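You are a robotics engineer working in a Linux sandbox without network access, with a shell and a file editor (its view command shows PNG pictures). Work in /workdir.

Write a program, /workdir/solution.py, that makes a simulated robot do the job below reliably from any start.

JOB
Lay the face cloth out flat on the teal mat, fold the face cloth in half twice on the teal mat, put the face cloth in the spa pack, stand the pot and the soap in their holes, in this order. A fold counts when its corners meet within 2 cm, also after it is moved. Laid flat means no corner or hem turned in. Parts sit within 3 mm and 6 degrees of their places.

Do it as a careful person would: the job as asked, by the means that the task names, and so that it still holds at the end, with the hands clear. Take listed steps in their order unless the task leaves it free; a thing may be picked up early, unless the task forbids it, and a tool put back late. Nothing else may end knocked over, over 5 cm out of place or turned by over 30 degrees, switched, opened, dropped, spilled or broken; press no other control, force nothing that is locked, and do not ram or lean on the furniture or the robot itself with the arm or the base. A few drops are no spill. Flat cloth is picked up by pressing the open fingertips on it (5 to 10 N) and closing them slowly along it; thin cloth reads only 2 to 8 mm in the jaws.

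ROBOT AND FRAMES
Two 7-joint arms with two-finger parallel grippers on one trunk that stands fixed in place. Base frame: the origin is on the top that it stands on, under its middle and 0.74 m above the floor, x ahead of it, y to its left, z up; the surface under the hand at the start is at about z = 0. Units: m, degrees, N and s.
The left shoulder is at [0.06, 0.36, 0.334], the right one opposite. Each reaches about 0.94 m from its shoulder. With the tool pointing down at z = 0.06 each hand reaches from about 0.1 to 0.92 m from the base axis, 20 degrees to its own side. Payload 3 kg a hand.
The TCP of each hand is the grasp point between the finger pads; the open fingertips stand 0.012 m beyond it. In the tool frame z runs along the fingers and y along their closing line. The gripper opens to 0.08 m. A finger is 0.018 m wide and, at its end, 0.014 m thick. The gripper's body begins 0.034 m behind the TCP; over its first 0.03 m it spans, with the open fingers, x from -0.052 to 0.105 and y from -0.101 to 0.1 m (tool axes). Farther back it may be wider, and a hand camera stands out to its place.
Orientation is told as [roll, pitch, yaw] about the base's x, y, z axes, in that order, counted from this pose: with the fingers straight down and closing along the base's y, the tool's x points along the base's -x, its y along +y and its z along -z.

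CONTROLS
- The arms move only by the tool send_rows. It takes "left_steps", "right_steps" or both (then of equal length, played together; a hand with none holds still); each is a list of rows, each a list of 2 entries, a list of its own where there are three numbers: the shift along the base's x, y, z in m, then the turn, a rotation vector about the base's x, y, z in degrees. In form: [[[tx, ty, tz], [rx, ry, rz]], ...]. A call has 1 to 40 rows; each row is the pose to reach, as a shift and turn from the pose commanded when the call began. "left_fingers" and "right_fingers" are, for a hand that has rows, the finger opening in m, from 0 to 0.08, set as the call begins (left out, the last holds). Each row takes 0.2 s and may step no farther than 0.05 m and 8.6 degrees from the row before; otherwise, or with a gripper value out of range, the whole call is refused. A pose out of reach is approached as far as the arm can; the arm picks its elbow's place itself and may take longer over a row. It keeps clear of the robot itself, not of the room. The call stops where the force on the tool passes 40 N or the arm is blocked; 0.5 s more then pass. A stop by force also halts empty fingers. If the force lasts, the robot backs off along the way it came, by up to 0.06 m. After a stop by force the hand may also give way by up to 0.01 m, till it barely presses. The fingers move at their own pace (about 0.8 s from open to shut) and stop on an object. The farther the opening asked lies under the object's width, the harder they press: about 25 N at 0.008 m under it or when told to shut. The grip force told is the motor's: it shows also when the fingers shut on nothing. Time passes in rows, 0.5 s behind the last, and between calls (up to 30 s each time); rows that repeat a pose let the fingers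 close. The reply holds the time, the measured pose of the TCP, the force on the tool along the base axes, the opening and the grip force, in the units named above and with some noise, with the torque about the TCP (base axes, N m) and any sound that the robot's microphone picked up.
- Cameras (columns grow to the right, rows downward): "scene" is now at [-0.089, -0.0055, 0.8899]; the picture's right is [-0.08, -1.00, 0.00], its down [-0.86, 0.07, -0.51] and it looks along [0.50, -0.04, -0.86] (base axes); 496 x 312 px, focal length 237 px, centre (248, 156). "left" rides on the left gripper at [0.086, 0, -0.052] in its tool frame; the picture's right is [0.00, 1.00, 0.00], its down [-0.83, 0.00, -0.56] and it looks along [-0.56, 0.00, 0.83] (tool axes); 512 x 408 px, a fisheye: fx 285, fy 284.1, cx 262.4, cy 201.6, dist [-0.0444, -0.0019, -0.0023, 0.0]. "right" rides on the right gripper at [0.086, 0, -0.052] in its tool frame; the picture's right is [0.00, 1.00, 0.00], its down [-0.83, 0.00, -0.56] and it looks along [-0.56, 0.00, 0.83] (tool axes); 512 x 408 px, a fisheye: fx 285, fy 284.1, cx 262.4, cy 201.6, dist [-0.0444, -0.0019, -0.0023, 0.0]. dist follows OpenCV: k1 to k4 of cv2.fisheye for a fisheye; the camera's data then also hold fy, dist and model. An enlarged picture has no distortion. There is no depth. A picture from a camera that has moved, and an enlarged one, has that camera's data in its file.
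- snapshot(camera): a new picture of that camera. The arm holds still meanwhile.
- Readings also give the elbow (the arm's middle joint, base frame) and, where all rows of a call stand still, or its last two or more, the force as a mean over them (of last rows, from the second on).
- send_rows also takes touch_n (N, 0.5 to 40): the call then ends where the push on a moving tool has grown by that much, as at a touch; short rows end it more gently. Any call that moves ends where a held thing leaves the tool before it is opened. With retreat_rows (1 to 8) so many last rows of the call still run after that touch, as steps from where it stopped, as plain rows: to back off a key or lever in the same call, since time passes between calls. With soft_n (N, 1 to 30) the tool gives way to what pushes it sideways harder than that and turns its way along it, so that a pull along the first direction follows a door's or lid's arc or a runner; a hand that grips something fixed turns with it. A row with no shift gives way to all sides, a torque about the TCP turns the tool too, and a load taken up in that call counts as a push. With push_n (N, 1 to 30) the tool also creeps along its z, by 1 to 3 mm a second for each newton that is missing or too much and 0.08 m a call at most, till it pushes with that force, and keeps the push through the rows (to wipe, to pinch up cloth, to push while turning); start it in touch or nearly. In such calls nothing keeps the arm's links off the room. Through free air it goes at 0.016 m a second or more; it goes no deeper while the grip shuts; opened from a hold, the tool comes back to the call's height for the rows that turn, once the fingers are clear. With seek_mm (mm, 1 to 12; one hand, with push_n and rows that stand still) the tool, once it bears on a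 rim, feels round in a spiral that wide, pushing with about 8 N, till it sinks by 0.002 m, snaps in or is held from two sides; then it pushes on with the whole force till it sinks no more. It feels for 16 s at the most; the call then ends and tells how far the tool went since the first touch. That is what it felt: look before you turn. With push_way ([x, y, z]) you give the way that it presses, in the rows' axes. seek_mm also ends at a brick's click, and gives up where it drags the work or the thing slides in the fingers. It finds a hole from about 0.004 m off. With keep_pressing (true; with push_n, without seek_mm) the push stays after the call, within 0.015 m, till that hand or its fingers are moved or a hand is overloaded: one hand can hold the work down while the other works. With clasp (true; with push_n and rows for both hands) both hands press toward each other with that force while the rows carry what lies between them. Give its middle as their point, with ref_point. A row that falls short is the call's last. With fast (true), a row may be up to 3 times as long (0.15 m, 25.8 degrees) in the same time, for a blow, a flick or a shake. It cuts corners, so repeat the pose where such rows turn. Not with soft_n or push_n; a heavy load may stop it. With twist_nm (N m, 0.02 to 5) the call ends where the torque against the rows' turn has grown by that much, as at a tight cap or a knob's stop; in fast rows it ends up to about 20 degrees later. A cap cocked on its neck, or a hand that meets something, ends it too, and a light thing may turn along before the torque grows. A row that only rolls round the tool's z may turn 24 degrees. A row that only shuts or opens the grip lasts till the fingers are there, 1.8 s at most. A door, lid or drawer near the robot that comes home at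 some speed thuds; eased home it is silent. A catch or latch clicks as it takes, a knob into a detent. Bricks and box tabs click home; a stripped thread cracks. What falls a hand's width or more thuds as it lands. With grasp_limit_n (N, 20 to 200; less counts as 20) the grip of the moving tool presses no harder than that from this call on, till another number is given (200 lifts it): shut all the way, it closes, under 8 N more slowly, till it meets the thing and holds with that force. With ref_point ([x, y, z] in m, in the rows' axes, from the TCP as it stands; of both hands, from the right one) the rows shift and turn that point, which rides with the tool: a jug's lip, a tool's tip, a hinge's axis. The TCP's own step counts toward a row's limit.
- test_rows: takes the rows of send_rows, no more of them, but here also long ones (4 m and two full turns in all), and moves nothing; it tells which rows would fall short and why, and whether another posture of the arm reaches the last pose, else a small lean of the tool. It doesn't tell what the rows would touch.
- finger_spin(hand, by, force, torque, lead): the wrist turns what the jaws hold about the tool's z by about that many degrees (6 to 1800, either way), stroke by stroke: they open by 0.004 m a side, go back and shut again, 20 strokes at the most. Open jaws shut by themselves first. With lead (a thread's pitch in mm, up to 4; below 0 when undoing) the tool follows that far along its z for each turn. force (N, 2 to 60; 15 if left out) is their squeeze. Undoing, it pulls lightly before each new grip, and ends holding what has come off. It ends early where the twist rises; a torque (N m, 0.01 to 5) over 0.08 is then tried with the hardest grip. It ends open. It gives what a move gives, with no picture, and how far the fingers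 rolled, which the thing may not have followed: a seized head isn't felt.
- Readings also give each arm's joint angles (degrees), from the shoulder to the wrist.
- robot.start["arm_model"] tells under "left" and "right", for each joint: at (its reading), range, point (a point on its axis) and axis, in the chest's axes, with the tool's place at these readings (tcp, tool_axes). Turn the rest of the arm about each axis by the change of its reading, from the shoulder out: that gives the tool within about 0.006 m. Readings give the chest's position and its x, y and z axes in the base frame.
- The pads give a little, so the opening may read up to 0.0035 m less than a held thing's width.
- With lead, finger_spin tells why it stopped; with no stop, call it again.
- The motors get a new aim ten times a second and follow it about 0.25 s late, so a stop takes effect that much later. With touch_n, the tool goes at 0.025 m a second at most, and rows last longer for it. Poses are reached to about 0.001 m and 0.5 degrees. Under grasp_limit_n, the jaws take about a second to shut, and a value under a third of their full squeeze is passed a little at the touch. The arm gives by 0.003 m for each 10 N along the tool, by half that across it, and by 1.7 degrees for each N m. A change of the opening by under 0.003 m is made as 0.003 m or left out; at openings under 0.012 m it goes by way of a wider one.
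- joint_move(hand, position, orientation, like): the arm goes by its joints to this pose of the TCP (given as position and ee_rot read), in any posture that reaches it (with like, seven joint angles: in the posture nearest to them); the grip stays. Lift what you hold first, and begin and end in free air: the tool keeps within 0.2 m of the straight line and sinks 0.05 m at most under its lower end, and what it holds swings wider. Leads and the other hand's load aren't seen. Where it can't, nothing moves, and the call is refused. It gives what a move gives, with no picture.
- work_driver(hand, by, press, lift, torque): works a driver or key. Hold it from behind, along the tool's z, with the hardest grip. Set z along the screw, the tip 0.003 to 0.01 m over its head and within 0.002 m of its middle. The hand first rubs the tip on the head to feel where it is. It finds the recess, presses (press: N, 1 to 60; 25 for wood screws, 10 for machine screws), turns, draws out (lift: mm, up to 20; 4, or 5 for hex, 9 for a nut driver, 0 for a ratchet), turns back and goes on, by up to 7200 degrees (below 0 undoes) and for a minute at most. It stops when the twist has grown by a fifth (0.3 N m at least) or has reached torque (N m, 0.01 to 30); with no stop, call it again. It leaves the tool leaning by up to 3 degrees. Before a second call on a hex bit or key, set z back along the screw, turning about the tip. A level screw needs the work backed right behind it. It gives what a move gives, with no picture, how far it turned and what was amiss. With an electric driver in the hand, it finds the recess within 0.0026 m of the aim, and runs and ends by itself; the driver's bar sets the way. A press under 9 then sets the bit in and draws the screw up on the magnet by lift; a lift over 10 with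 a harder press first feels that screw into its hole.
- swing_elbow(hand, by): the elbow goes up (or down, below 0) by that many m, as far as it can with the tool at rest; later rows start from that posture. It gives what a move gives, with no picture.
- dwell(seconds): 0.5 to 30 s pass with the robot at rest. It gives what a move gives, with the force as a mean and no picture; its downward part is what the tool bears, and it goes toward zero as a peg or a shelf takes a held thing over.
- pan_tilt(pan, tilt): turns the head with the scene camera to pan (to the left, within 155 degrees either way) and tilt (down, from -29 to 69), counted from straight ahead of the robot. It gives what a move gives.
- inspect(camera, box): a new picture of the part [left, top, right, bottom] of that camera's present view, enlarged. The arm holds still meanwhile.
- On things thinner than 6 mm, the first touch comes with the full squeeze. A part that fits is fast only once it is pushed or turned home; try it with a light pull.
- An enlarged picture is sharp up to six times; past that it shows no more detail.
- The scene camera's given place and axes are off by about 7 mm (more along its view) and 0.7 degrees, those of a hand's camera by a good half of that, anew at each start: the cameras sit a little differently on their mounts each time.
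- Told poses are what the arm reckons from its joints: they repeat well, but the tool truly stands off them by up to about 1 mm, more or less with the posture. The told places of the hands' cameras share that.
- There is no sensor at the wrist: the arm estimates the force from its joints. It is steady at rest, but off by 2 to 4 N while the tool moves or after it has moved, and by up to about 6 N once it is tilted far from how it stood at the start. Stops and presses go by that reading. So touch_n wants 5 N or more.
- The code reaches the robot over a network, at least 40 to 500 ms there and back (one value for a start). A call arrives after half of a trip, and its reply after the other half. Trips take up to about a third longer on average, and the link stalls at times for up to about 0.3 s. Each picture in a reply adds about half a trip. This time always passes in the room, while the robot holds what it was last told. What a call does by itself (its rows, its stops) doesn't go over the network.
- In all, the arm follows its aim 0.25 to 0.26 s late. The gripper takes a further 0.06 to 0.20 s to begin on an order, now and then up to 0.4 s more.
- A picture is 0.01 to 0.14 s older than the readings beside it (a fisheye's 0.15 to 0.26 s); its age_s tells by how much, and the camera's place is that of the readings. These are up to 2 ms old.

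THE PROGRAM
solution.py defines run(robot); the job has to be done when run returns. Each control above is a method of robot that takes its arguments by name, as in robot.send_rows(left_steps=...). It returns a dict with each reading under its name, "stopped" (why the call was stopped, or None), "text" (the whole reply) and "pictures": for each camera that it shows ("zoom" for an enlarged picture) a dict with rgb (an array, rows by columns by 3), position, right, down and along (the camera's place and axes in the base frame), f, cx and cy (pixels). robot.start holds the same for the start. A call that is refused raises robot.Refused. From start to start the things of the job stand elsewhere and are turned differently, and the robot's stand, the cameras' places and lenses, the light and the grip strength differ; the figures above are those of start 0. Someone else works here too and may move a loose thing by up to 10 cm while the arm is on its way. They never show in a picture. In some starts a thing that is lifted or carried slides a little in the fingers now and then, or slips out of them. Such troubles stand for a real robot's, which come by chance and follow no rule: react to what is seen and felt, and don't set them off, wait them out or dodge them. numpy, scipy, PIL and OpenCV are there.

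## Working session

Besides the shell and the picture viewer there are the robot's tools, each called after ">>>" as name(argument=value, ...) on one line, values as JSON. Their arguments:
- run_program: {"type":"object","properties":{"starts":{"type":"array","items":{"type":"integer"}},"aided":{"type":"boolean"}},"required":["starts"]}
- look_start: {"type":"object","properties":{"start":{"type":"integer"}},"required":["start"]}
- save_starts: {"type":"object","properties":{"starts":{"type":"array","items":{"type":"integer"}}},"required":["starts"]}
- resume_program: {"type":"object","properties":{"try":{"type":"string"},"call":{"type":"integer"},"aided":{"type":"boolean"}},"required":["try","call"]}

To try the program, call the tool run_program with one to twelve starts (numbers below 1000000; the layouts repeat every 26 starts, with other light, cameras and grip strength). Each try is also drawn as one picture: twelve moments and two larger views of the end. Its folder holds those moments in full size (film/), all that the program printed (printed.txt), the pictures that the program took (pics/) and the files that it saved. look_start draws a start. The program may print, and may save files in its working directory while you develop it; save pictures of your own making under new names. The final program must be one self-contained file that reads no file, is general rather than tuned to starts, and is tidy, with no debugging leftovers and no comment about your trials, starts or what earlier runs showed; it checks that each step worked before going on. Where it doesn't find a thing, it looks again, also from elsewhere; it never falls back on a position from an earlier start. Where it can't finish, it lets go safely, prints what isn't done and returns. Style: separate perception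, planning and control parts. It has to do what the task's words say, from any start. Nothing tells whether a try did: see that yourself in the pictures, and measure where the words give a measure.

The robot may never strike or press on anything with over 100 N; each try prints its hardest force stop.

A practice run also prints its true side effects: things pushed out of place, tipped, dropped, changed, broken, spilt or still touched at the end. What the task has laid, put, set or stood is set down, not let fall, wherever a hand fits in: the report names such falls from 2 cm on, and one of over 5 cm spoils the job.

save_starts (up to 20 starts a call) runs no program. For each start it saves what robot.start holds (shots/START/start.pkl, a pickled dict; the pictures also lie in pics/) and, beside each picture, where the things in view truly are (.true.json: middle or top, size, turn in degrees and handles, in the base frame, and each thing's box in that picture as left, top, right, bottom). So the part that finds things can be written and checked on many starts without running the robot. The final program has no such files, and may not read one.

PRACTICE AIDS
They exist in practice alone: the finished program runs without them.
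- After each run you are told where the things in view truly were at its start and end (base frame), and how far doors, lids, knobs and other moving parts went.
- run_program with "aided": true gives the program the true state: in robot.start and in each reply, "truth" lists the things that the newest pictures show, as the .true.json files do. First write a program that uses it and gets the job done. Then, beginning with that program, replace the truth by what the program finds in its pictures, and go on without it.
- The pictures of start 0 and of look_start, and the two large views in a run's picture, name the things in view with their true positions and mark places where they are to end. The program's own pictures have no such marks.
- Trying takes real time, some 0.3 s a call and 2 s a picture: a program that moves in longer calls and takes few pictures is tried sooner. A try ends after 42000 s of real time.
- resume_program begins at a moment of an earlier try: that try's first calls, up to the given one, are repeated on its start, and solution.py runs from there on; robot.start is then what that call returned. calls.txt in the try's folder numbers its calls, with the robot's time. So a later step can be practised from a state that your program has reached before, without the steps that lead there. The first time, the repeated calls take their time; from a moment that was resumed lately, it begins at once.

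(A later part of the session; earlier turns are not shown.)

```bash
cd /workdir; cat src/parts/c_cloth.py src/parts/d_plan.py
```

```text
# ---- the cloth ----

@dataclass
class Corner:
    point: np.ndarray
    angle: float
    index: int


class Outline:
    """The cloth's outline from above: evenly spaced points, counter-clockwise."""
    STEP = 0.001

    def __init__(self, points, area):
        ring = gaussian_filter1d(points, 1.5, axis=0, mode='wrap')
        ring = np.vstack([ring, ring[:1]])
        way = np.concatenate([[0], np.cumsum(np.linalg.norm(np.diff(ring, axis=0), axis=1))])
        self.points = np.stack([np.interp(np.arange(0, way[-1], self.STEP), way, ring[:, i]) for i in (0, 1)], 1)
        self.area = area
        self.box, self.size = enclosing_box(self.points)

    def stretch(self, first, last):
        return self.points[np.arange(first, last + 1) % len(self.points)]

    def between(self, a, b):
        return self.stretch(a.index, a.index + (b.index - a.index) % len(self.points))

    def line(self, first, last):
        points = self.stretch(first, last)
        along = np.linalg.svd(points - points.mean(0))[2][0]
        return points.mean(0), along * np.sign(along @ (points[-1] - points[0]))

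    @cached_property
    def corners(self):
        """The sharp outward bends, each where the lines of its two hems cross."""
        ahead = np.roll(self.points, -22, 0) - self.points
        behind = self.points - np.roll(self.points, 22, 0)
        bend = (np.degrees(np.arctan2(*ahead.T[::-1]) - np.arctan2(*behind.T[::-1])) + 150) % 360 - 150
        peaks = (bend > 40) & (bend >= maximum_filter1d(bend, 51, mode='wrap'))
        corners = []
        for i in np.flatnonzero(peaks):
            (p, into), (q, out) = self.line(i - 30, i - 6), self.line(i + 6, i + 30)
            crossing = p + into * np.linalg.lstsq(np.stack([into, -out], 1), q - p, rcond=None)[0][0]
            point = crossing if length(crossing - self.points[i]) < 0.006 else self.points[i]
            corners.append(Corner(point, 180 - (heading(out) - heading(into)) % 360, i))
        return corners

    def bulge(self, a, b):
        """How far the outline strays from the straight line between two corners."""
        return float(np.abs((self.between(a, b) - a.point) @ left_of(direction(b.point - a.point))).max())

    def ripple(self, a, b):
        """The size of the worst small kink in the hem between two corners."""
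        hem = self.between(a, b)[8:-8] @ left_of(direction(b.point - a.point))
        return float(np.abs(hem - gaussian_filter1d(hem, 10, mode='nearest'))[8:-8].max()) if len(hem) > 30 else 0.0

    def depth(self, point):
        """How far inside the outline the point lies."""
        return cv2.pointPolygonTest(np.float32(self.points * 1000), (point * 1000).tolist(), True) / 1000

    def reach(self, point, way, width=0.009):
        """How far the cloth extends from the point along a direction, within a lane of that half-width."""
        lane = self.points[np.abs((self.points - point) @ left_of(way)) < width]
        along = (lane - point) @ way
        return float(np.median(along[along > along.max() - 0.012])) if len(lane) else 0.0


def find_cloth(views, z, grid=TABLE):
    """The outline of what all views that see a point take for cloth there, at that height."""
    points = raised(grid.xy, z)
    seen = np.array([view.sees(points) for view in views])
    pink = np.array([view.shows('pink', points) for view in views])
    blobs = grid.blobs(tidy((pink | ~seen).all(0) & seen.any(0), 5), 0.05 * CLOTH ** 2)
    return Outline(*blobs[0]) if blobs else None


def cloth_in_tray(view, tray):
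    outline = find_cloth([view], TRAY_RIM / 2, Grid.around(tray.centre, 0.24, 0.002))
    return outline if outline and tray.covers(outline.box.centre, TRAY) else None


def flat_corners(outline, slack=0.0):
    """The four corners, counter-clockwise, if the outline is that of the whole cloth lying flat."""
    corners = sorted(outline.corners, key=lambda corner: corner.angle)[:4]
    corners.sort(key=lambda corner: corner.index)
    if len(corners) < 4 or outline.area < 0.96 * CLOTH ** 2:
        return None
    for a, b in zip(corners, corners[1:] + corners[:1]):
        if abs(length(a.point - b.point) - CLOTH) > 0.0095 + slack or not 68 < a.angle < 100:
            return None
        if outline.bulge(a, b) > 0.016 or outline.ripple(a, b) > 0.002:
            return None
    return np.array([corner.point for corner in corners])


@dataclass
class Stack:
    """Folded cloth. Its frame's x points from the first crease to the hems, and its y along that crease."""
    outline: Outline
    frame: Frame
    views: list
    top: float

    @classmethod
    def seen(cls, views, near, yaw, layers):
        outline = find_cloth(views, (layers - 1) * LAYER + 0.002, Grid.around(near, 0.24, 0.001))
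        if outline is None:
            return None
        frame = Frame(outline.box.centre, nearest_turn(outline.box.yaw, yaw, 90))
        return cls(outline, frame, views, layers * LAYER - 0.001)

    def extent(self, axis, sign, lane):
        """How far the cloth reaches from the middle along one of its axes, in the lane at that offset."""
        start = self.frame.centre + self.frame.axes[1 - axis] * lane
        return self.outline.reach(start, self.frame.axes[axis] * sign, 0.006)

    def tip(self, side):
        """How far any layer reaches along the frame's axes, at the hems' corner on that side."""
        local = self.frame.local(self.outline.points) * (1, side)
        return local[local.sum(1) > local.sum(1).max() - 0.025].max(0) * (1, side)

    def ledge(self, axis, sign, lanes):
        """How far lower layers stick out from under the top one on that side, in those lanes."""
        way, aside = self.frame.axes[axis] * sign, self.frame.axes[1 - axis]
        rim = np.array([self.frame.centre + aside * lane + way * self.extent(axis, sign, lane) for lane in lanes])
        view = min(self.views, key=lambda view: length(view.place[:2] - rim.mean(0)))
        middle = raised(rim - way * 0.0185, self.top)
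        offsets, strength = view.steps(view.light, middle, np.tile(way, (len(rim), 1)), 0.0155)
        found = strength > 0.045
        return 0.0185 - float(np.median(offsets[found])) if found.mean() > 0.5 else 0.0


def check_strip(strip):
    """The cloth must be folded in half, hem on hem."""
    widths = [strip.extent(0, 1, lane) + strip.extent(0, -1, lane) for lane in (-0.12, 0.12)]
    if strip.outline.area > 0.545 * CLOTH ** 2 or not 0.29 < strip.outline.size[0] < 0.33 or max(widths) > 0.158:
        raise Setback('the corners do not meet after the first fold')


def check_square(square):
    """The cloth must be folded in four, corner on corner."""
    if square.outline.size[0] > 0.19:
        raise Setback('the corners do not meet after the second fold')


def check_in_bay(square, pack):
    bay = Frame(pack.world(BAY), pack.yaw)
    if np.abs(bay.local(square.outline.points)).max() > 0.11:
        raise Setback('the cloth does not lie within the bay')


# ======================================================================================
# Planning. A pose is (x, y, z, yaw, pitch, roll); a waypoint maps hands to poses; a path lists waypoints.
# ======================================================================================

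SAFE_HEIGHT = 0.10
FINGERTIP = 0.012
GRIP_HEIGHT = 0.0275
CARRY_HEIGHT = 0.046
X, Y = np.eye(2)


def pose(xy, z, yaw, pitch=0.0, roll=0.0):
    return np.array([*xy, z, yaw, pitch, roll])


PARKED = {'left': pose((0.44, 0.62), 0.29, 0), 'right': pose((0.56, -0.48), 0.29, 20)}


def solo(hand, *poses):
    return [{hand: each} for each in poses]


def at_height(waypoint, z):
    return {hand: np.array([*each[:2], z, *each[3:]]) for hand, each in waypoint.items()}


def at_least(waypoint, z):
    return {hand: np.array([*each[:2], max(each[2], z), *each[3:]]) for hand, each in waypoint.items()}


def natural_yaw(hand, xy, yaw, period=360):
    """The yaw, changed by whole periods to lie nearest to the middle of the wrist's range at that place."""
    return nearest_turn(yaw, heading(xy - SHOULDER[hand]) + (-45 if hand == 'left' else 45), period)


def abreast(middle, gap, z, line=90.0, lean=0.0):
    """Both hands side by side on a line, closing across it, with their cameras outward; they may point ahead."""
    half = unit(line) * gap / 2
    return {'left': pose(middle + half, z, line - 180, roll=lean), 'right': pose(middle - half, z, line, roll=-lean)}


def overhead(point, z, yaw, pitch=25):
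    """The pose that puts the hand's camera above the point."""
    return pose(point + unit(yaw) * (unit(pitch) @ (0.086, -0.052)), z, yaw, pitch)


def interpolate(path, step, turn):
    """The path's waypoints after the first, filled in so that no hand steps or turns by more than that."""
    dense = []
    for a, b in zip(path, path[1:]):
        count = max(max(length((b[h] - a[h])[:3]) / step, np.abs(b[h] - a[h])[3:].sum() / turn) for h in a)
        count = int(np.ceil(count - 0.01))
        dense += [{h: a[h] + (b[h] - a[h]) * (i + 1) / count for h in a} for i in range(count)]
    return dense or path[-1:]


def orientation(each):
    return Rotation.from_euler('xyz', each[:2:-1], degrees=True)


def as_rows(waypoints, start):
    """The waypoints as the robot takes them: shifts and turns from the start."""
    return {f'{hand}_steps': [[(way[hand] - first)[:3].tolist(),
                               (orientation(way[hand]) * orientation(first).inv()).as_rotvec(degrees=True).tolist()]
                              for way in waypoints] for hand, first in start.items()}


# ---- the tray ----

def clearing_shift(tray, site):
    """A push, nearly square to the tray's left wall, that leaves the cloth room round the site."""
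    way = unit(np.clip(-73, tray.yaw - 198, tray.yaw - 162))
    rim = tray.world(box_outline(TRAY)[0]) - site + X * 0.02
    pushes = np.arange(0, 0.2, 0.002)
    return way * next((push for push in pushes if (np.abs(rim + way * push) > (0.21, 0.192)).any(1).all()), 0.2)


def shove_path(tray, shift):
    """Open fingers, flat against the tray's left wall from outside or from inside, move it by the shift."""
    out = tray.axes[0] * -np.sign(shift @ tray.axes[0])
    touch, shift = tray.world((TRAY[0] / 2 - 0.002, 0)) + out * 0.011, shift - out * 0.004
    return solo('left', *[pose(xy, 0.028, tray.yaw - 180)
                          for xy in (touch + out * 0.018, touch, touch + shift, touch + shift + out * 0.015)])


def tray_grip(tray, outline, side):
    """The spot on the cloth's corner in the tray's left near (side 1) or left far (side -1) angle."""
    points = np.minimum(tray.local(outline.points) * (1, side), np.array(TRAY) / 2)
    corner = points[np.argmax(points.sum(1))]
    return tray.world(np.minimum(corner - (0.022, 0.018), (0.046, 0.083)) * (1, side))


def aside_of(grip, other):
    """Where the left hand takes its corner, to make room for the right hand at the other one."""
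    way = left_of(direction(other - SHOULDER['right']))
    return grip + way * max(0.06, 0.19 - (grip - SHOULDER['right']) @ way)


# ---- laying the cloth out ----

@dataclass
class Hold:
    """Two spots at which to take the cloth, near the ends of what is taken for a hem."""
    left: np.ndarray
    right: np.ndarray
    inward: np.ndarray
    is_hem: bool

    @property
    def waypoint(self):
        span = self.left - self.right
        return abreast((self.left + self.right) / 2, length(span), 0, nearest_turn(heading(span), 90))

    @property
    def laying_way(self):
        """1 if the held hem is to end at the mat's far side, -1 at its near side."""
        return np.sign(self.inward @ left_of(self.left - self.right))


def spot_on_cloth(outline, ideal, jaw_line, opening):
    """The spot nearest to the ideal one at which both fingertips stand on the cloth."""
    tips = Frame(np.zeros(2), heading(jaw_line)).world(box_corners((opening, 0.018)))
    for shift in sorted(Grid.around(np.zeros(2), 0.04, 0.002).xy.reshape(-1, 2), key=length):
        if all(outline.depth(ideal + shift + tip) > 0.001 for tip in tips):
            return ideal + shift
    return ideal


def holds(outline, opening, avoid, jitter):
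    """Ways to take the cloth by two corners, those most like the ends of one hem first."""
    rated = []
    for a, b in itertools.permutations(outline.corners, 2):
        span = b.point - a.point
        inward = left_of(direction(span))
        if not 0.19 < length(span) < 0.37 or (outline.box.centre - a.point) @ inward < 0:
            continue
        flaw = (abs(a.angle - 88) + abs(b.angle - 88)) / 25 + abs(length(span) - CLOTH) / 0.02
        flaw += min(outline.bulge(a, b) / 0.015, 3)
        cost = flaw + 2 * abs(direction(span)[0]) + jitter()
        cost += 1.5 * sum(length(corner.point - spot) < 0.06 for corner in (a, b) for spot in avoid)
        rated.append((cost, flaw, a.point, b.point, inward))
    for _, flaw, a, b, inward in sorted(rated, key=lambda entry: entry[0]):
        along, inset = direction(b - a) * 0.016, inward * (0.003 + opening / 2)
        spots = [spot_on_cloth(outline, ideal, inward, opening) for ideal in (a + along + inset, b - along + inset)]
        if length(spots[0] - spots[1]) > 0.185:
            yield Hold(*sorted(spots, key=heading, reverse=True), inward, flaw < 2)


def lifting_path(hold, site):
    """Peel the cloth up by its held hem till it hangs at the side of the mat where the laying begins."""
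    span, middle = hold.left - hold.right, (hold.left + hold.right) / 2
    line = nearest_turn(heading(span), 90)
    return [abreast(middle, length(span), 0.06, line), abreast(middle + hold.inward * 0.15, length(span), 0.25, line),
            abreast(site - X * hold.laying_way * 0.2, length(span), 0.33)]


def laying_path(site, way, gap, inset, release):
    """Draw the hanging cloth over the mat, lowering it, so that it comes to lie round the site."""
    end = site + X * way * (CLOTH / 2 - inset - 0.012 - (release - 0.05) / 2)
    return [abreast(end - X * way * back, gap, z)
            for back, z in ((0.31, 0.33), (0.30, 0.29), (0.05, release + 0.013), (0, release))]


def loose_spots(outline, opening, jitter):
    """Spots at which one hand may take the cloth, far corners first."""
    middle = outline.box.centre
    for tip in sorted((corner.point for corner in outline.corners), key=lambda point: -point[0] - jitter()):
        inward = direction(middle - tip)
        yield spot_on_cloth(outline, tip + inward * (0.015 + opening / 2), inward, opening), inward
    for inward in (X, Y):
        yield spot_on_cloth(outline, middle, inward, opening), inward


def within_reach(hand, xy, z):
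    """The point, drawn towards the shoulder as far as a hand that points down at that height needs."""
    away = xy - SHOULDER[hand]
    return SHOULDER[hand] + direction(away) * min(length(away), 0.075 + np.sqrt(0.70 ** 2 - (z - 0.127) ** 2))


def draping_path(hand, start, site):
    """Let the cloth hang from one hand and draw it out on the mat."""
    yaw = natural_yaw(hand, site, start[3], 180)
    stations = (((start[:2] + site) / 2, 0.42), (site + X * 0.15, 0.45), (site + X * 0.15, 0.34), (site - X * 0.13, 0.05))
    return solo(hand, pose(within_reach(hand, start[:2], 0.26), max(start[2], 0.26), start[3]),
                *[pose(within_reach(hand, xy, z), z, yaw) for xy, z in stations])


# ---- folding and stowing it ----

def square_frame(corners):
    sides = np.roll(corners, -1, 0) - corners
    return Frame(corners.mean(0), np.mean([nearest_turn(heading(side), 0, 90) for side in sides]))


def skew(corners):
    """How far the near hem of the flat cloth lies to the left of the far one."""
    left, right = (corners[np.argsort(-side * corners[:, 1])[:2]] for side in (1, -1))
    along = direction(left.sum(0) - right.sum(0))
    return np.mean([np.sign(b[0] - a[0]) * (a - b) @ along for a, b in (left, right)])


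def first_fold(outline, corners, site, biases, lean):
    """Lift the cloth by the middles of its side hems and lay it down double, the crease nearest.

    The hands lean as the hems touch down, so that the half that is to lie below hangs a little lower."""
    frame = square_frame(corners)
    local = frame.local(corners)
    grips = []
    for side, bias in zip((1, -1), biases):
        middle = frame.world(local[local[:, 1] * side > 0].mean(0) + (bias, -side * 0.018))
        out = frame.axes[1] * side
        grips.append(middle - out * max(0.012 - outline.reach(middle, out), 0))
    grip = Hold(*grips, X, True).waypoint
    gap, crease = length(grips[0] - grips[1]), site - X * 0.06
    stations = ((0.19, 0.175, lean), (0.16, 0.15, lean), (0.11, 0.108, lean), (0.03, 0.041, 0), (0, 0.026, 0))
    hung, *lay = [abreast(crease + X * (ahead - 0.0002 * tilt), gap, z - 0.0001 * tilt, lean=tilt) for ahead, z, tilt in stations]
    return grip, [at_height(grip, 0.10), at_height(grip, 0.17), hung], lay


def second_fold(strip, side, opening, back=0.06, over=0.004, short=0.015, drift=0.006):
    """Take both layers at that end of the strip and turn them over onto its other end."""
    inset = over + opening / 2
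    start = strip.frame.world(strip.tip(side) - (back, side * inset))
    end = strip.frame.world(strip.tip(-side) + (drift - back, side * (inset + opening / 2 + short)))
    arc = ((0, 0), (0.03, 0.04), (0.25, 0.09), (0.5, 0.11), (0.75, 0.095), (0.95, 0.06), (1, 0.045))
    grip, *path = solo('left', *[pose(start + (end - start) * share, z, strip.frame.yaw) for share, z in arc])
    return grip, path


def brushing_path(strip, side):
    """A stroke just above the turned-over half, towards its corner, that lays down whatever still stands up."""
    return solo('left', *[pose(strip.frame.world(strip.tip(-side) + (-0.025, side * back)), z, strip.frame.yaw)
                          for back, z in ((0.10, 0.085), (0.10, 0.053), (0.06, 0.045), (0.0, 0.041))])


def stowing(square, side, pack, along, inset, slew):
    """Take all layers beside the second crease, which is on that side, and draw them in over the pack's far wall."""
    frame, crease = square.frame, square.extent(1, side, 0)
    start, yaw = frame.world((along, side * (crease - inset))), frame.yaw - 90 * (1 + side)
    peeled = start - frame.axes[1] * side * 0.06
    bay = Frame(pack.world(BAY), nearest_turn(pack.yaw, 0, 90))
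    more = 0.042 - inset
    stations = ((0.138, 1, 0.175), (0.138, 1, 0.125 + more + along * 0.3), (0.09, 1, 0.108 + more / 2), (0.045, 1, 0.083),
                (-more / 2, 0.4, 0.058 - min(more, 0) * 0.7), (inset - 0.066 + min(more, 0) * 0.5, 0, 0.043 - min(more, 0) * 0.7),
                (inset - 0.066, 0, 0.033), (inset - 0.078, 0, 0.033))
    over, *draw, release = [pose(bay.world((x, side * (along * 0.5 + slew * share))), z, bay.yaw - 90) for x, share, z in stations]
    grip, *carry = solo('left', pose(start, 0, yaw), pose(start + (peeled - start) / 6, 0.06, yaw), pose(peeled, 0.12, yaw),
                        pose(peeled, 0.175, yaw), over)
    return grip, carry, solo('left', *draw), release[:2] - draw[-1][:2], bay.yaw + side * 90


# ---- the pot and the soap ----

def seating_yaw(pack, part):
    return natural_yaw('left', pack.world(part.hole), pack.yaw + part.jaw_line - 90, 180)


def grasping_yaws(hand, part, frame, obstacles, opening, liked):
    """The two yaws at which the fingers fit best round the part, the one that points outward first."""
    def merit(yaw):
        tips = frame.centre + np.outer((1, -1), unit(yaw + 90)) * (opening / 2 + 0.007)
        return min(*(clearance(tip, obstacles) for tip in tips), 0.024) - abs(yaw - liked) * 1e-5

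    yaw = max(liked + np.arange(-90, 90, 10), key=merit) if part.is_round else frame.yaw - 90
    yaw = nearest_turn(yaw, heading(frame.centre - SHOULDER[hand]), 180)
    return yaw, yaw + 180


def grasping_path(hand, frame, yaw):
    """The close look from above, the last look on the way down, and the grasp."""
    return solo(hand, overhead(frame.centre, frame.z + SAFE_HEIGHT, yaw), pose(frame.centre, frame.z + 0.06, yaw),
                pose(frame.centre, frame.z + GRIP_HEIGHT, yaw))


def carrying_path(hand, places, first_yaw, yaw):
    yaws = [first_yaw] + [yaw] * (len(places) - 1)
    return solo(hand, *[pose(xy, CARRY_HEIGHT + GRIP_HEIGHT, yaw) for xy, yaw in zip(places, yaws)])


def way_to_hole(pack, part, start):
    """Places on the way to the part's hole that keep it from passing over the cloth or the other hole."""
    side = np.sign(pack.local(start)[1]) * 0.165
    if pack.covers(start, PACK):
        detour = []
    elif side * part.hole[1] > 0:
        detour = [(part.hole[0], side)]
    else:
        detour = [(0.185, side), (0.185, part.hole[1])]
    return [start, *pack.world([*detour, part.hole])]
```

```bash
cd /workdir; cat src/parts/e_arms.py
```

```text
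# ======================================================================================
# Control
# ======================================================================================

class Arms:
    """The robot, led by paths."""

    def __init__(self, robot):
        self.robot, self.state = robot, dict(robot.start)
        self.cameras = {name: Camera() for name in ('scene', *HANDS)}
        self.at_rest = True

    def call(self, control, **arguments):
        try:
            reply = getattr(self.robot, control)(**arguments)
        except self.robot.Refused as refusal:
            raise Setback(f'{control} was refused: {refusal}') from refusal
        self.state.update(reply)
        return reply

    def pose(self, hand):
        position, (roll, pitch, yaw) = np.array(self.state[f'{hand}_position']), self.state[f'{hand}_ee_rot']
        return np.array([*position, natural_yaw(hand, position[:2], yaw), pitch, roll])

    def where(self, hands):
        return {hand: self.pose(hand) for hand in hands}

    def width(self, hand):
        return self.state[f'{hand}_width']

    def holds(self, hand):
        return self.width(hand) > 0.0018 and self.state[f'{hand}_grip_force'] > 4

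    def look(self, camera):
        """A picture, taken once the arms have come to rest."""
        if not self.at_rest:
            self.call('dwell', seconds=0.5)
            self.at_rest = True
        picture = self.call('snapshot', camera=camera)['pictures'][camera]
        return View(picture, self.cameras[camera], orientation(self.pose(camera)) if camera in HANDS else None)

    def enlarge(self, hand, view, points):
        """A sharper picture of the part of the hand's present view that shows the points."""
        pixels = np.clip(view.project(points), 0, np.array(view.rgb.shape[1::-1]) - 1).astype(int)
        box = [*pixels.min(0).tolist(), *pixels.max(0).tolist()]
        return View(self.call('inspect', camera=hand, box=box)['pictures']['zoom'], view.camera, view.wrist)

    def fill_in(self, path, step, turn):
        path = [{hand: np.array([*each[:3], natural_yaw(hand, each[:2], each[3]), *each[4:]])
                 for hand, each in waypoint.items()} for waypoint in path]
        return interpolate([self.where(path[0]), *path], step, turn)

    def can_follow(self, path):
        rows = as_rows(self.fill_in(path, 0.15, 40)[:40], self.where(path[0]))
        return 'fall short' not in self.call('test_rows', **rows)['text']

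    def send(self, waypoints, opening=None, **options):
        """One call's worth of waypoints; tells whether the call ended early, at a touch that was asked for."""
        rows = as_rows(waypoints, self.where(waypoints[0]))
        fingers = {} if opening is None else {f'{hand}_fingers': float(opening) for hand in waypoints[0]}
        self.at_rest = False
        reason = self.call('send_rows', **rows, **fingers, **options)['stopped']
        if reason and ('left the tool' in reason or not {'touch_n', 'seek_mm'} & set(options)):
            raise Setback(reason)
        return bool(reason)

    def move(self, path, step=0.04, opening=None, **options):
        """Follow the path; tells whether a touch ended the move."""
        waypoints = self.fill_in(path, step, 8)
        for first in range(0, len(waypoints), 40):
            batch = waypoints[first:first + 40]
            if self.send(batch, None if first else opening, **options):
                return True
            if any(length((self.pose(hand) - goal)[:3]) > 0.012 for hand, goal in batch[-1].items()):
                raise Setback('a pose is out of reach')
        return False

    def stay(self, hands, rows=1, opening=None, **options):
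        return self.send([self.where(hands)] * rows, opening, **options)

    def route(self, goal):
        return [at_least(self.where(goal), SAFE_HEIGHT), at_least(goal, SAFE_HEIGHT), goal]

    def carry(self, path, step=0.04):
        """Follow the path with something in every hand that moves."""
        self.move(path, step)
        if not all(map(self.holds, path[0])):
            raise Setback('the fingers lost their hold')

    def unwind(self, hand):
        """Park the hand with the arm in a posture like its first one."""
        with suppress(Setback):
            self.move([at_least(self.where([hand]), 0.2)])
        x, y, z, yaw, pitch, roll = PARKED[hand].tolist()
        self.at_rest = False
        self.call('joint_move', hand=hand, position=[x, y, z], orientation=[roll, pitch, yaw],
                  like=list(self.robot.start[f'{hand}_joint angles']))

    def travel(self, goal, opening=None):
        """Go there by way of a safe height; an arm that gets stuck sets out again from a better posture."""
        try:
            self.move(self.route(goal), 0.045, opening)
        except Setback:
            for hand in goal:
                self.unwind(hand)
            self.move(self.route(goal), 0.045, opening)

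    def park(self, hands=HANDS):
        away = {hand: PARKED[hand] for hand in hands if length((self.pose(hand) - PARKED[hand])[:3]) > 0.02}
        if away:
            self.travel(away)

    def make_way_for(self, hands):
        self.park([hand for hand in HANDS if hand not in hands])

    def visit(self, hand, goal, opening=None):
        """One hand goes there, with the other one out of its way."""
        self.make_way_for([hand])
        self.travel({hand: goal}, opening)

    def feel_down(self, hands, floor):
        """Go straight down till the hands touch something or reach the floor; tells whether they touched."""
        return self.move([at_height(self.where(hands), floor)], 0.01, touch_n=6)

    def shift(self, hands, by, step=0.02, opening=None):
        self.move([{hand: each + (*by, 0, 0, 0) for hand, each in self.where(hands).items()}], step, opening)

    def rise(self, hands, by):
        self.shift(hands, (0, 0, by))

    def gather(self, hands, push):
        """Press the open fingertips on the cloth below and close them along it."""
        self.feel_down(hands, FINGERTIP + 0.003)
        for _ in range(4):
            before = self.where(hands)
            self.stay(hands, 3, push_n=push)
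            if all(before[hand][2] - self.pose(hand)[2] < 0.004 for hand in hands):
                break
        if any(self.pose(hand)[2] > FINGERTIP + 0.027 for hand in hands):
            raise Setback('something hard is under the fingers')
        self.stay(hands, 1, 0, push_n=push)
        stalled = [hand for hand in hands if self.state[f'{hand}_grip_force'] < 12]
        if stalled:
            self.rise(stalled, 0.002)
            self.stay(stalled, 2, 0)

    def pinch(self, grip, opening, push=8, least=0.0025, inward=None):
        """Pinch up that much cloth. Given a point to move towards, a hand that misses tries again, wider."""
        self.travel(at_height(grip, 0.065), opening)
        hands = list(grip)
        for retries in range(0 if inward is None else 2, -1, -1):
            self.gather(hands, push)
            hands = [hand for hand in hands if self.width(hand) < least]
            if not hands:
                return
            self.stay(hands, 1, opening)
            self.rise(hands, 0.025)
            if retries:
                opening += 0.012
                self.move([{hand: each + (*direction(inward - each[:2]) * 0.011, 0, 0, 0, 0)
                            for hand, each in self.where(hands).items()}], opening=opening)
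        self.stay(list(grip), 1, opening)
        raise Setback('the fingers caught too little of the cloth')

    def unpinch(self, hand, opening, shift, push=7):
        """Press the held cloth down and spread it again with the opening fingers, moving on by the shift."""
        self.stay([hand], 1, push_n=push)
        here = self.pose(hand)
        self.send(solo(hand, *[here + (*shift * share, 0, 0, 0, 0) for share in (0, 0.33, 0.67, 1, 1)]), opening, push_n=push)
        self.rise([hand], 0.04)


class Lookout:
    """Takes the cameras to where they can find and measure things."""

    def __init__(self, arms):
        self.arms = arms
        self.mat = None
        self.last_seen = {}

    def wide_views(self):
        """Views of the table from one place after another."""
        yield self.arms.look('scene')
        self.arms.park()
        yield self.arms.look('scene')
        for hand, places in (('left', ((0.42, 0.30), (0.52, 0.50), (0.50, 0.0))), ('right', ((0.42, -0.33),))):
            for place in places:
                self.arms.visit(hand, overhead(np.array(place), 0.33, 0))
                yield self.arms.look(hand)

    def locate(self, name, spot, measure):
        """Measure the thing where it was last seen, else wherever a wide view spots it."""
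        for guess in itertools.chain([self.last_seen.get(name)], map(spot, self.wide_views())):
            found = None if guess is None else measure(guess)
            if found is not None:
                self.last_seen[name] = found
                return found
        raise Setback(f'the {name} is nowhere to be seen')

    def above(self, point, z=0.25):
        hand = 'left' if point[1] > self.mat.centre[1] - 0.15 else 'right'
        self.arms.visit(hand, overhead(point, z, 0 if hand == 'left' else 90))
        return self.arms.look(hand)

    def both_above(self, point, yaw=90, pitch=0):
        self.arms.travel({hand: pose(point + Y * side * 0.145, 0.29, -side * yaw, pitch)
                          for hand, side in zip(HANDS, (1, -1))})
        return [self.arms.look(hand) for hand in HANDS]

    def survey(self):
        """Find the mat, and by its edges how the hands' cameras sit."""
        def measure(mat):
            views = self.both_above(mat.centre + X * 0.06, 0, 15)
            views += self.both_above(mat.centre, 90) + self.both_above(mat.centre, 170)
            return calibrate(views, mat)

        self.mat = self.locate('mat', find_mat, measure)

    @staticmethod
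    def home_in(guess, look, spot):
        """Look at the guess till what is spotted lies there; gives its frame, or None, and the last view."""
        for _ in range(3):
            view = look(guess.centre)
            found = spot(view, guess.centre)
            if found is None or length(found.centre - guess.centre) < 0.04:
                return found, view
            guess = found
        return None, view

    def pack(self):
        def measure(guess):
            pack, view = self.home_in(guess, self.above, lambda view, _: find_pack(view))
            return pack and fit_pack(view, pack)

        return self.locate('pack', find_pack, measure)

    def tray(self):
        """The tray's frame, and the cloth's outline if it lies in there. From afar, the cloth marks the tray."""
        cloth = None

        def spot(view):
            outline = find_cloth([view], TRAY_RIM / 2)
            return outline and outline.box

        def measure(guess):
            nonlocal cloth
            tray, view = self.home_in(guess, self.above, find_tray)
            cloth = tray and cloth_in_tray(view, tray)
            return tray

        return self.locate('tray', spot, measure), cloth

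    def cloth(self, near):
        """The cloth's outline, and the views that it comes from."""
        views = self.both_above(near)
        seen = find_cloth(views, LAYER)
        if seen is None or length(seen.box.centre - near) > 0.15:
            views = []
            for view in self.wide_views():
                seen = find_cloth([view], 3 * LAYER)
                if seen is not None:
                    views = [self.above(seen.box.centre, 0.3)]
                    break
        outline = views and find_cloth(views, LAYER - 0.001, Grid.around(seen.box.centre, 0.26, 0.001))
        if not outline:
            raise Setback('the cloth is nowhere to be seen')
        return outline, views

    def stack(self, near, yaw, layers):
        """The folded cloth, from straight above."""
        for _ in range(3):
            self.arms.visit('left', overhead(near + X * 0.01, 0.19, -170, 20))
            stack = Stack.seen([self.arms.look('left')], near, yaw, layers)
            if stack is None:
                break
            if length(stack.frame.centre - near) < 0.04:
                return stack
            near = stack.frame.centre
        raise Setback('the folded cloth is not where it was left')

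    def corners(self, stack, hands):
        """Sharp views of the stack's corners at the given hands' sides: from above, then from outside."""
        frame, views = stack.frame, {hand: [] for hand in hands}
        self.arms.make_way_for(hands)
        for lean in (0, 0.055):
            self.arms.travel({hand: overhead(frame.world(stack.tip(side) + np.array([1, side]) * (lean - 0.005)),
                                             0.15, -170 if hand == 'left' else 170, 20) for hand, side in hands.items()})
            for hand, side in hands.items():
                patch = frame.world(stack.tip(side) - np.array([1, side]) * 0.02 + box_corners((0.08, 0.08)))
                views[hand].append(self.arms.enlarge(hand, self.arms.look(hand), raised(patch, stack.top / 2)))
        return views

    def close_up(self, point, yaw):
        self.arms.visit('left', overhead(point, SAFE_HEIGHT, yaw))
        return self.arms.look('left')

    def hole(self, pack, part):
        """The pack's frame as it best tells the part's hole."""
        view = self.close_up(pack.world(part.hole), seating_yaw(pack, part))
        return fit_hole(view, pack, part) or pack

    def part(self, part):
        """Where the part stands, from two views that also tell the height of its foot."""
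        def spot(view, _=None):
            return spot_part(view, part, part.height)

        def look(point, aside=-0.06):
            hand = 'left' if length(point - SHOULDER['left']) > 0.24 else 'right'
            yaw = heading(point - SHOULDER[hand])
            self.arms.visit(hand, overhead(point + unit(yaw + 90) * aside, 0.15, yaw))
            return self.arms.look(hand)

        def measure(guess):
            guess, view = self.home_in(guess, look, spot)
            if guess is None:
                return None
            views = [view, look(guess.centre, 0.06)]
            starts = [spot_part(view, part, z + part.height) for z in (0, HOLE_FLOOR, INSERT_TOP)]
            fits = [fit_part(views, part, start or guess, lift=True) for start in starts]
            frame, share = max(fits, key=lambda fit: fit[1])
            return frame if share > 0.45 else None

        return self.locate(part.name, spot, measure)

    def held(self, hand, part):
        """Where the part sits in the hand, from the grasp point, along and across the jaws."""
        x, y, z, yaw = self.arms.pose(hand)[:4]
        jaws = Frame(np.array([x, y]), yaw)
        frame, share = fit_part([self.arms.look(hand)], part, Frame(jaws.centre, yaw + 90, z - GRIP_HEIGHT), True)
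        return jaws.local(frame.centre) if share > 0.5 else None
```

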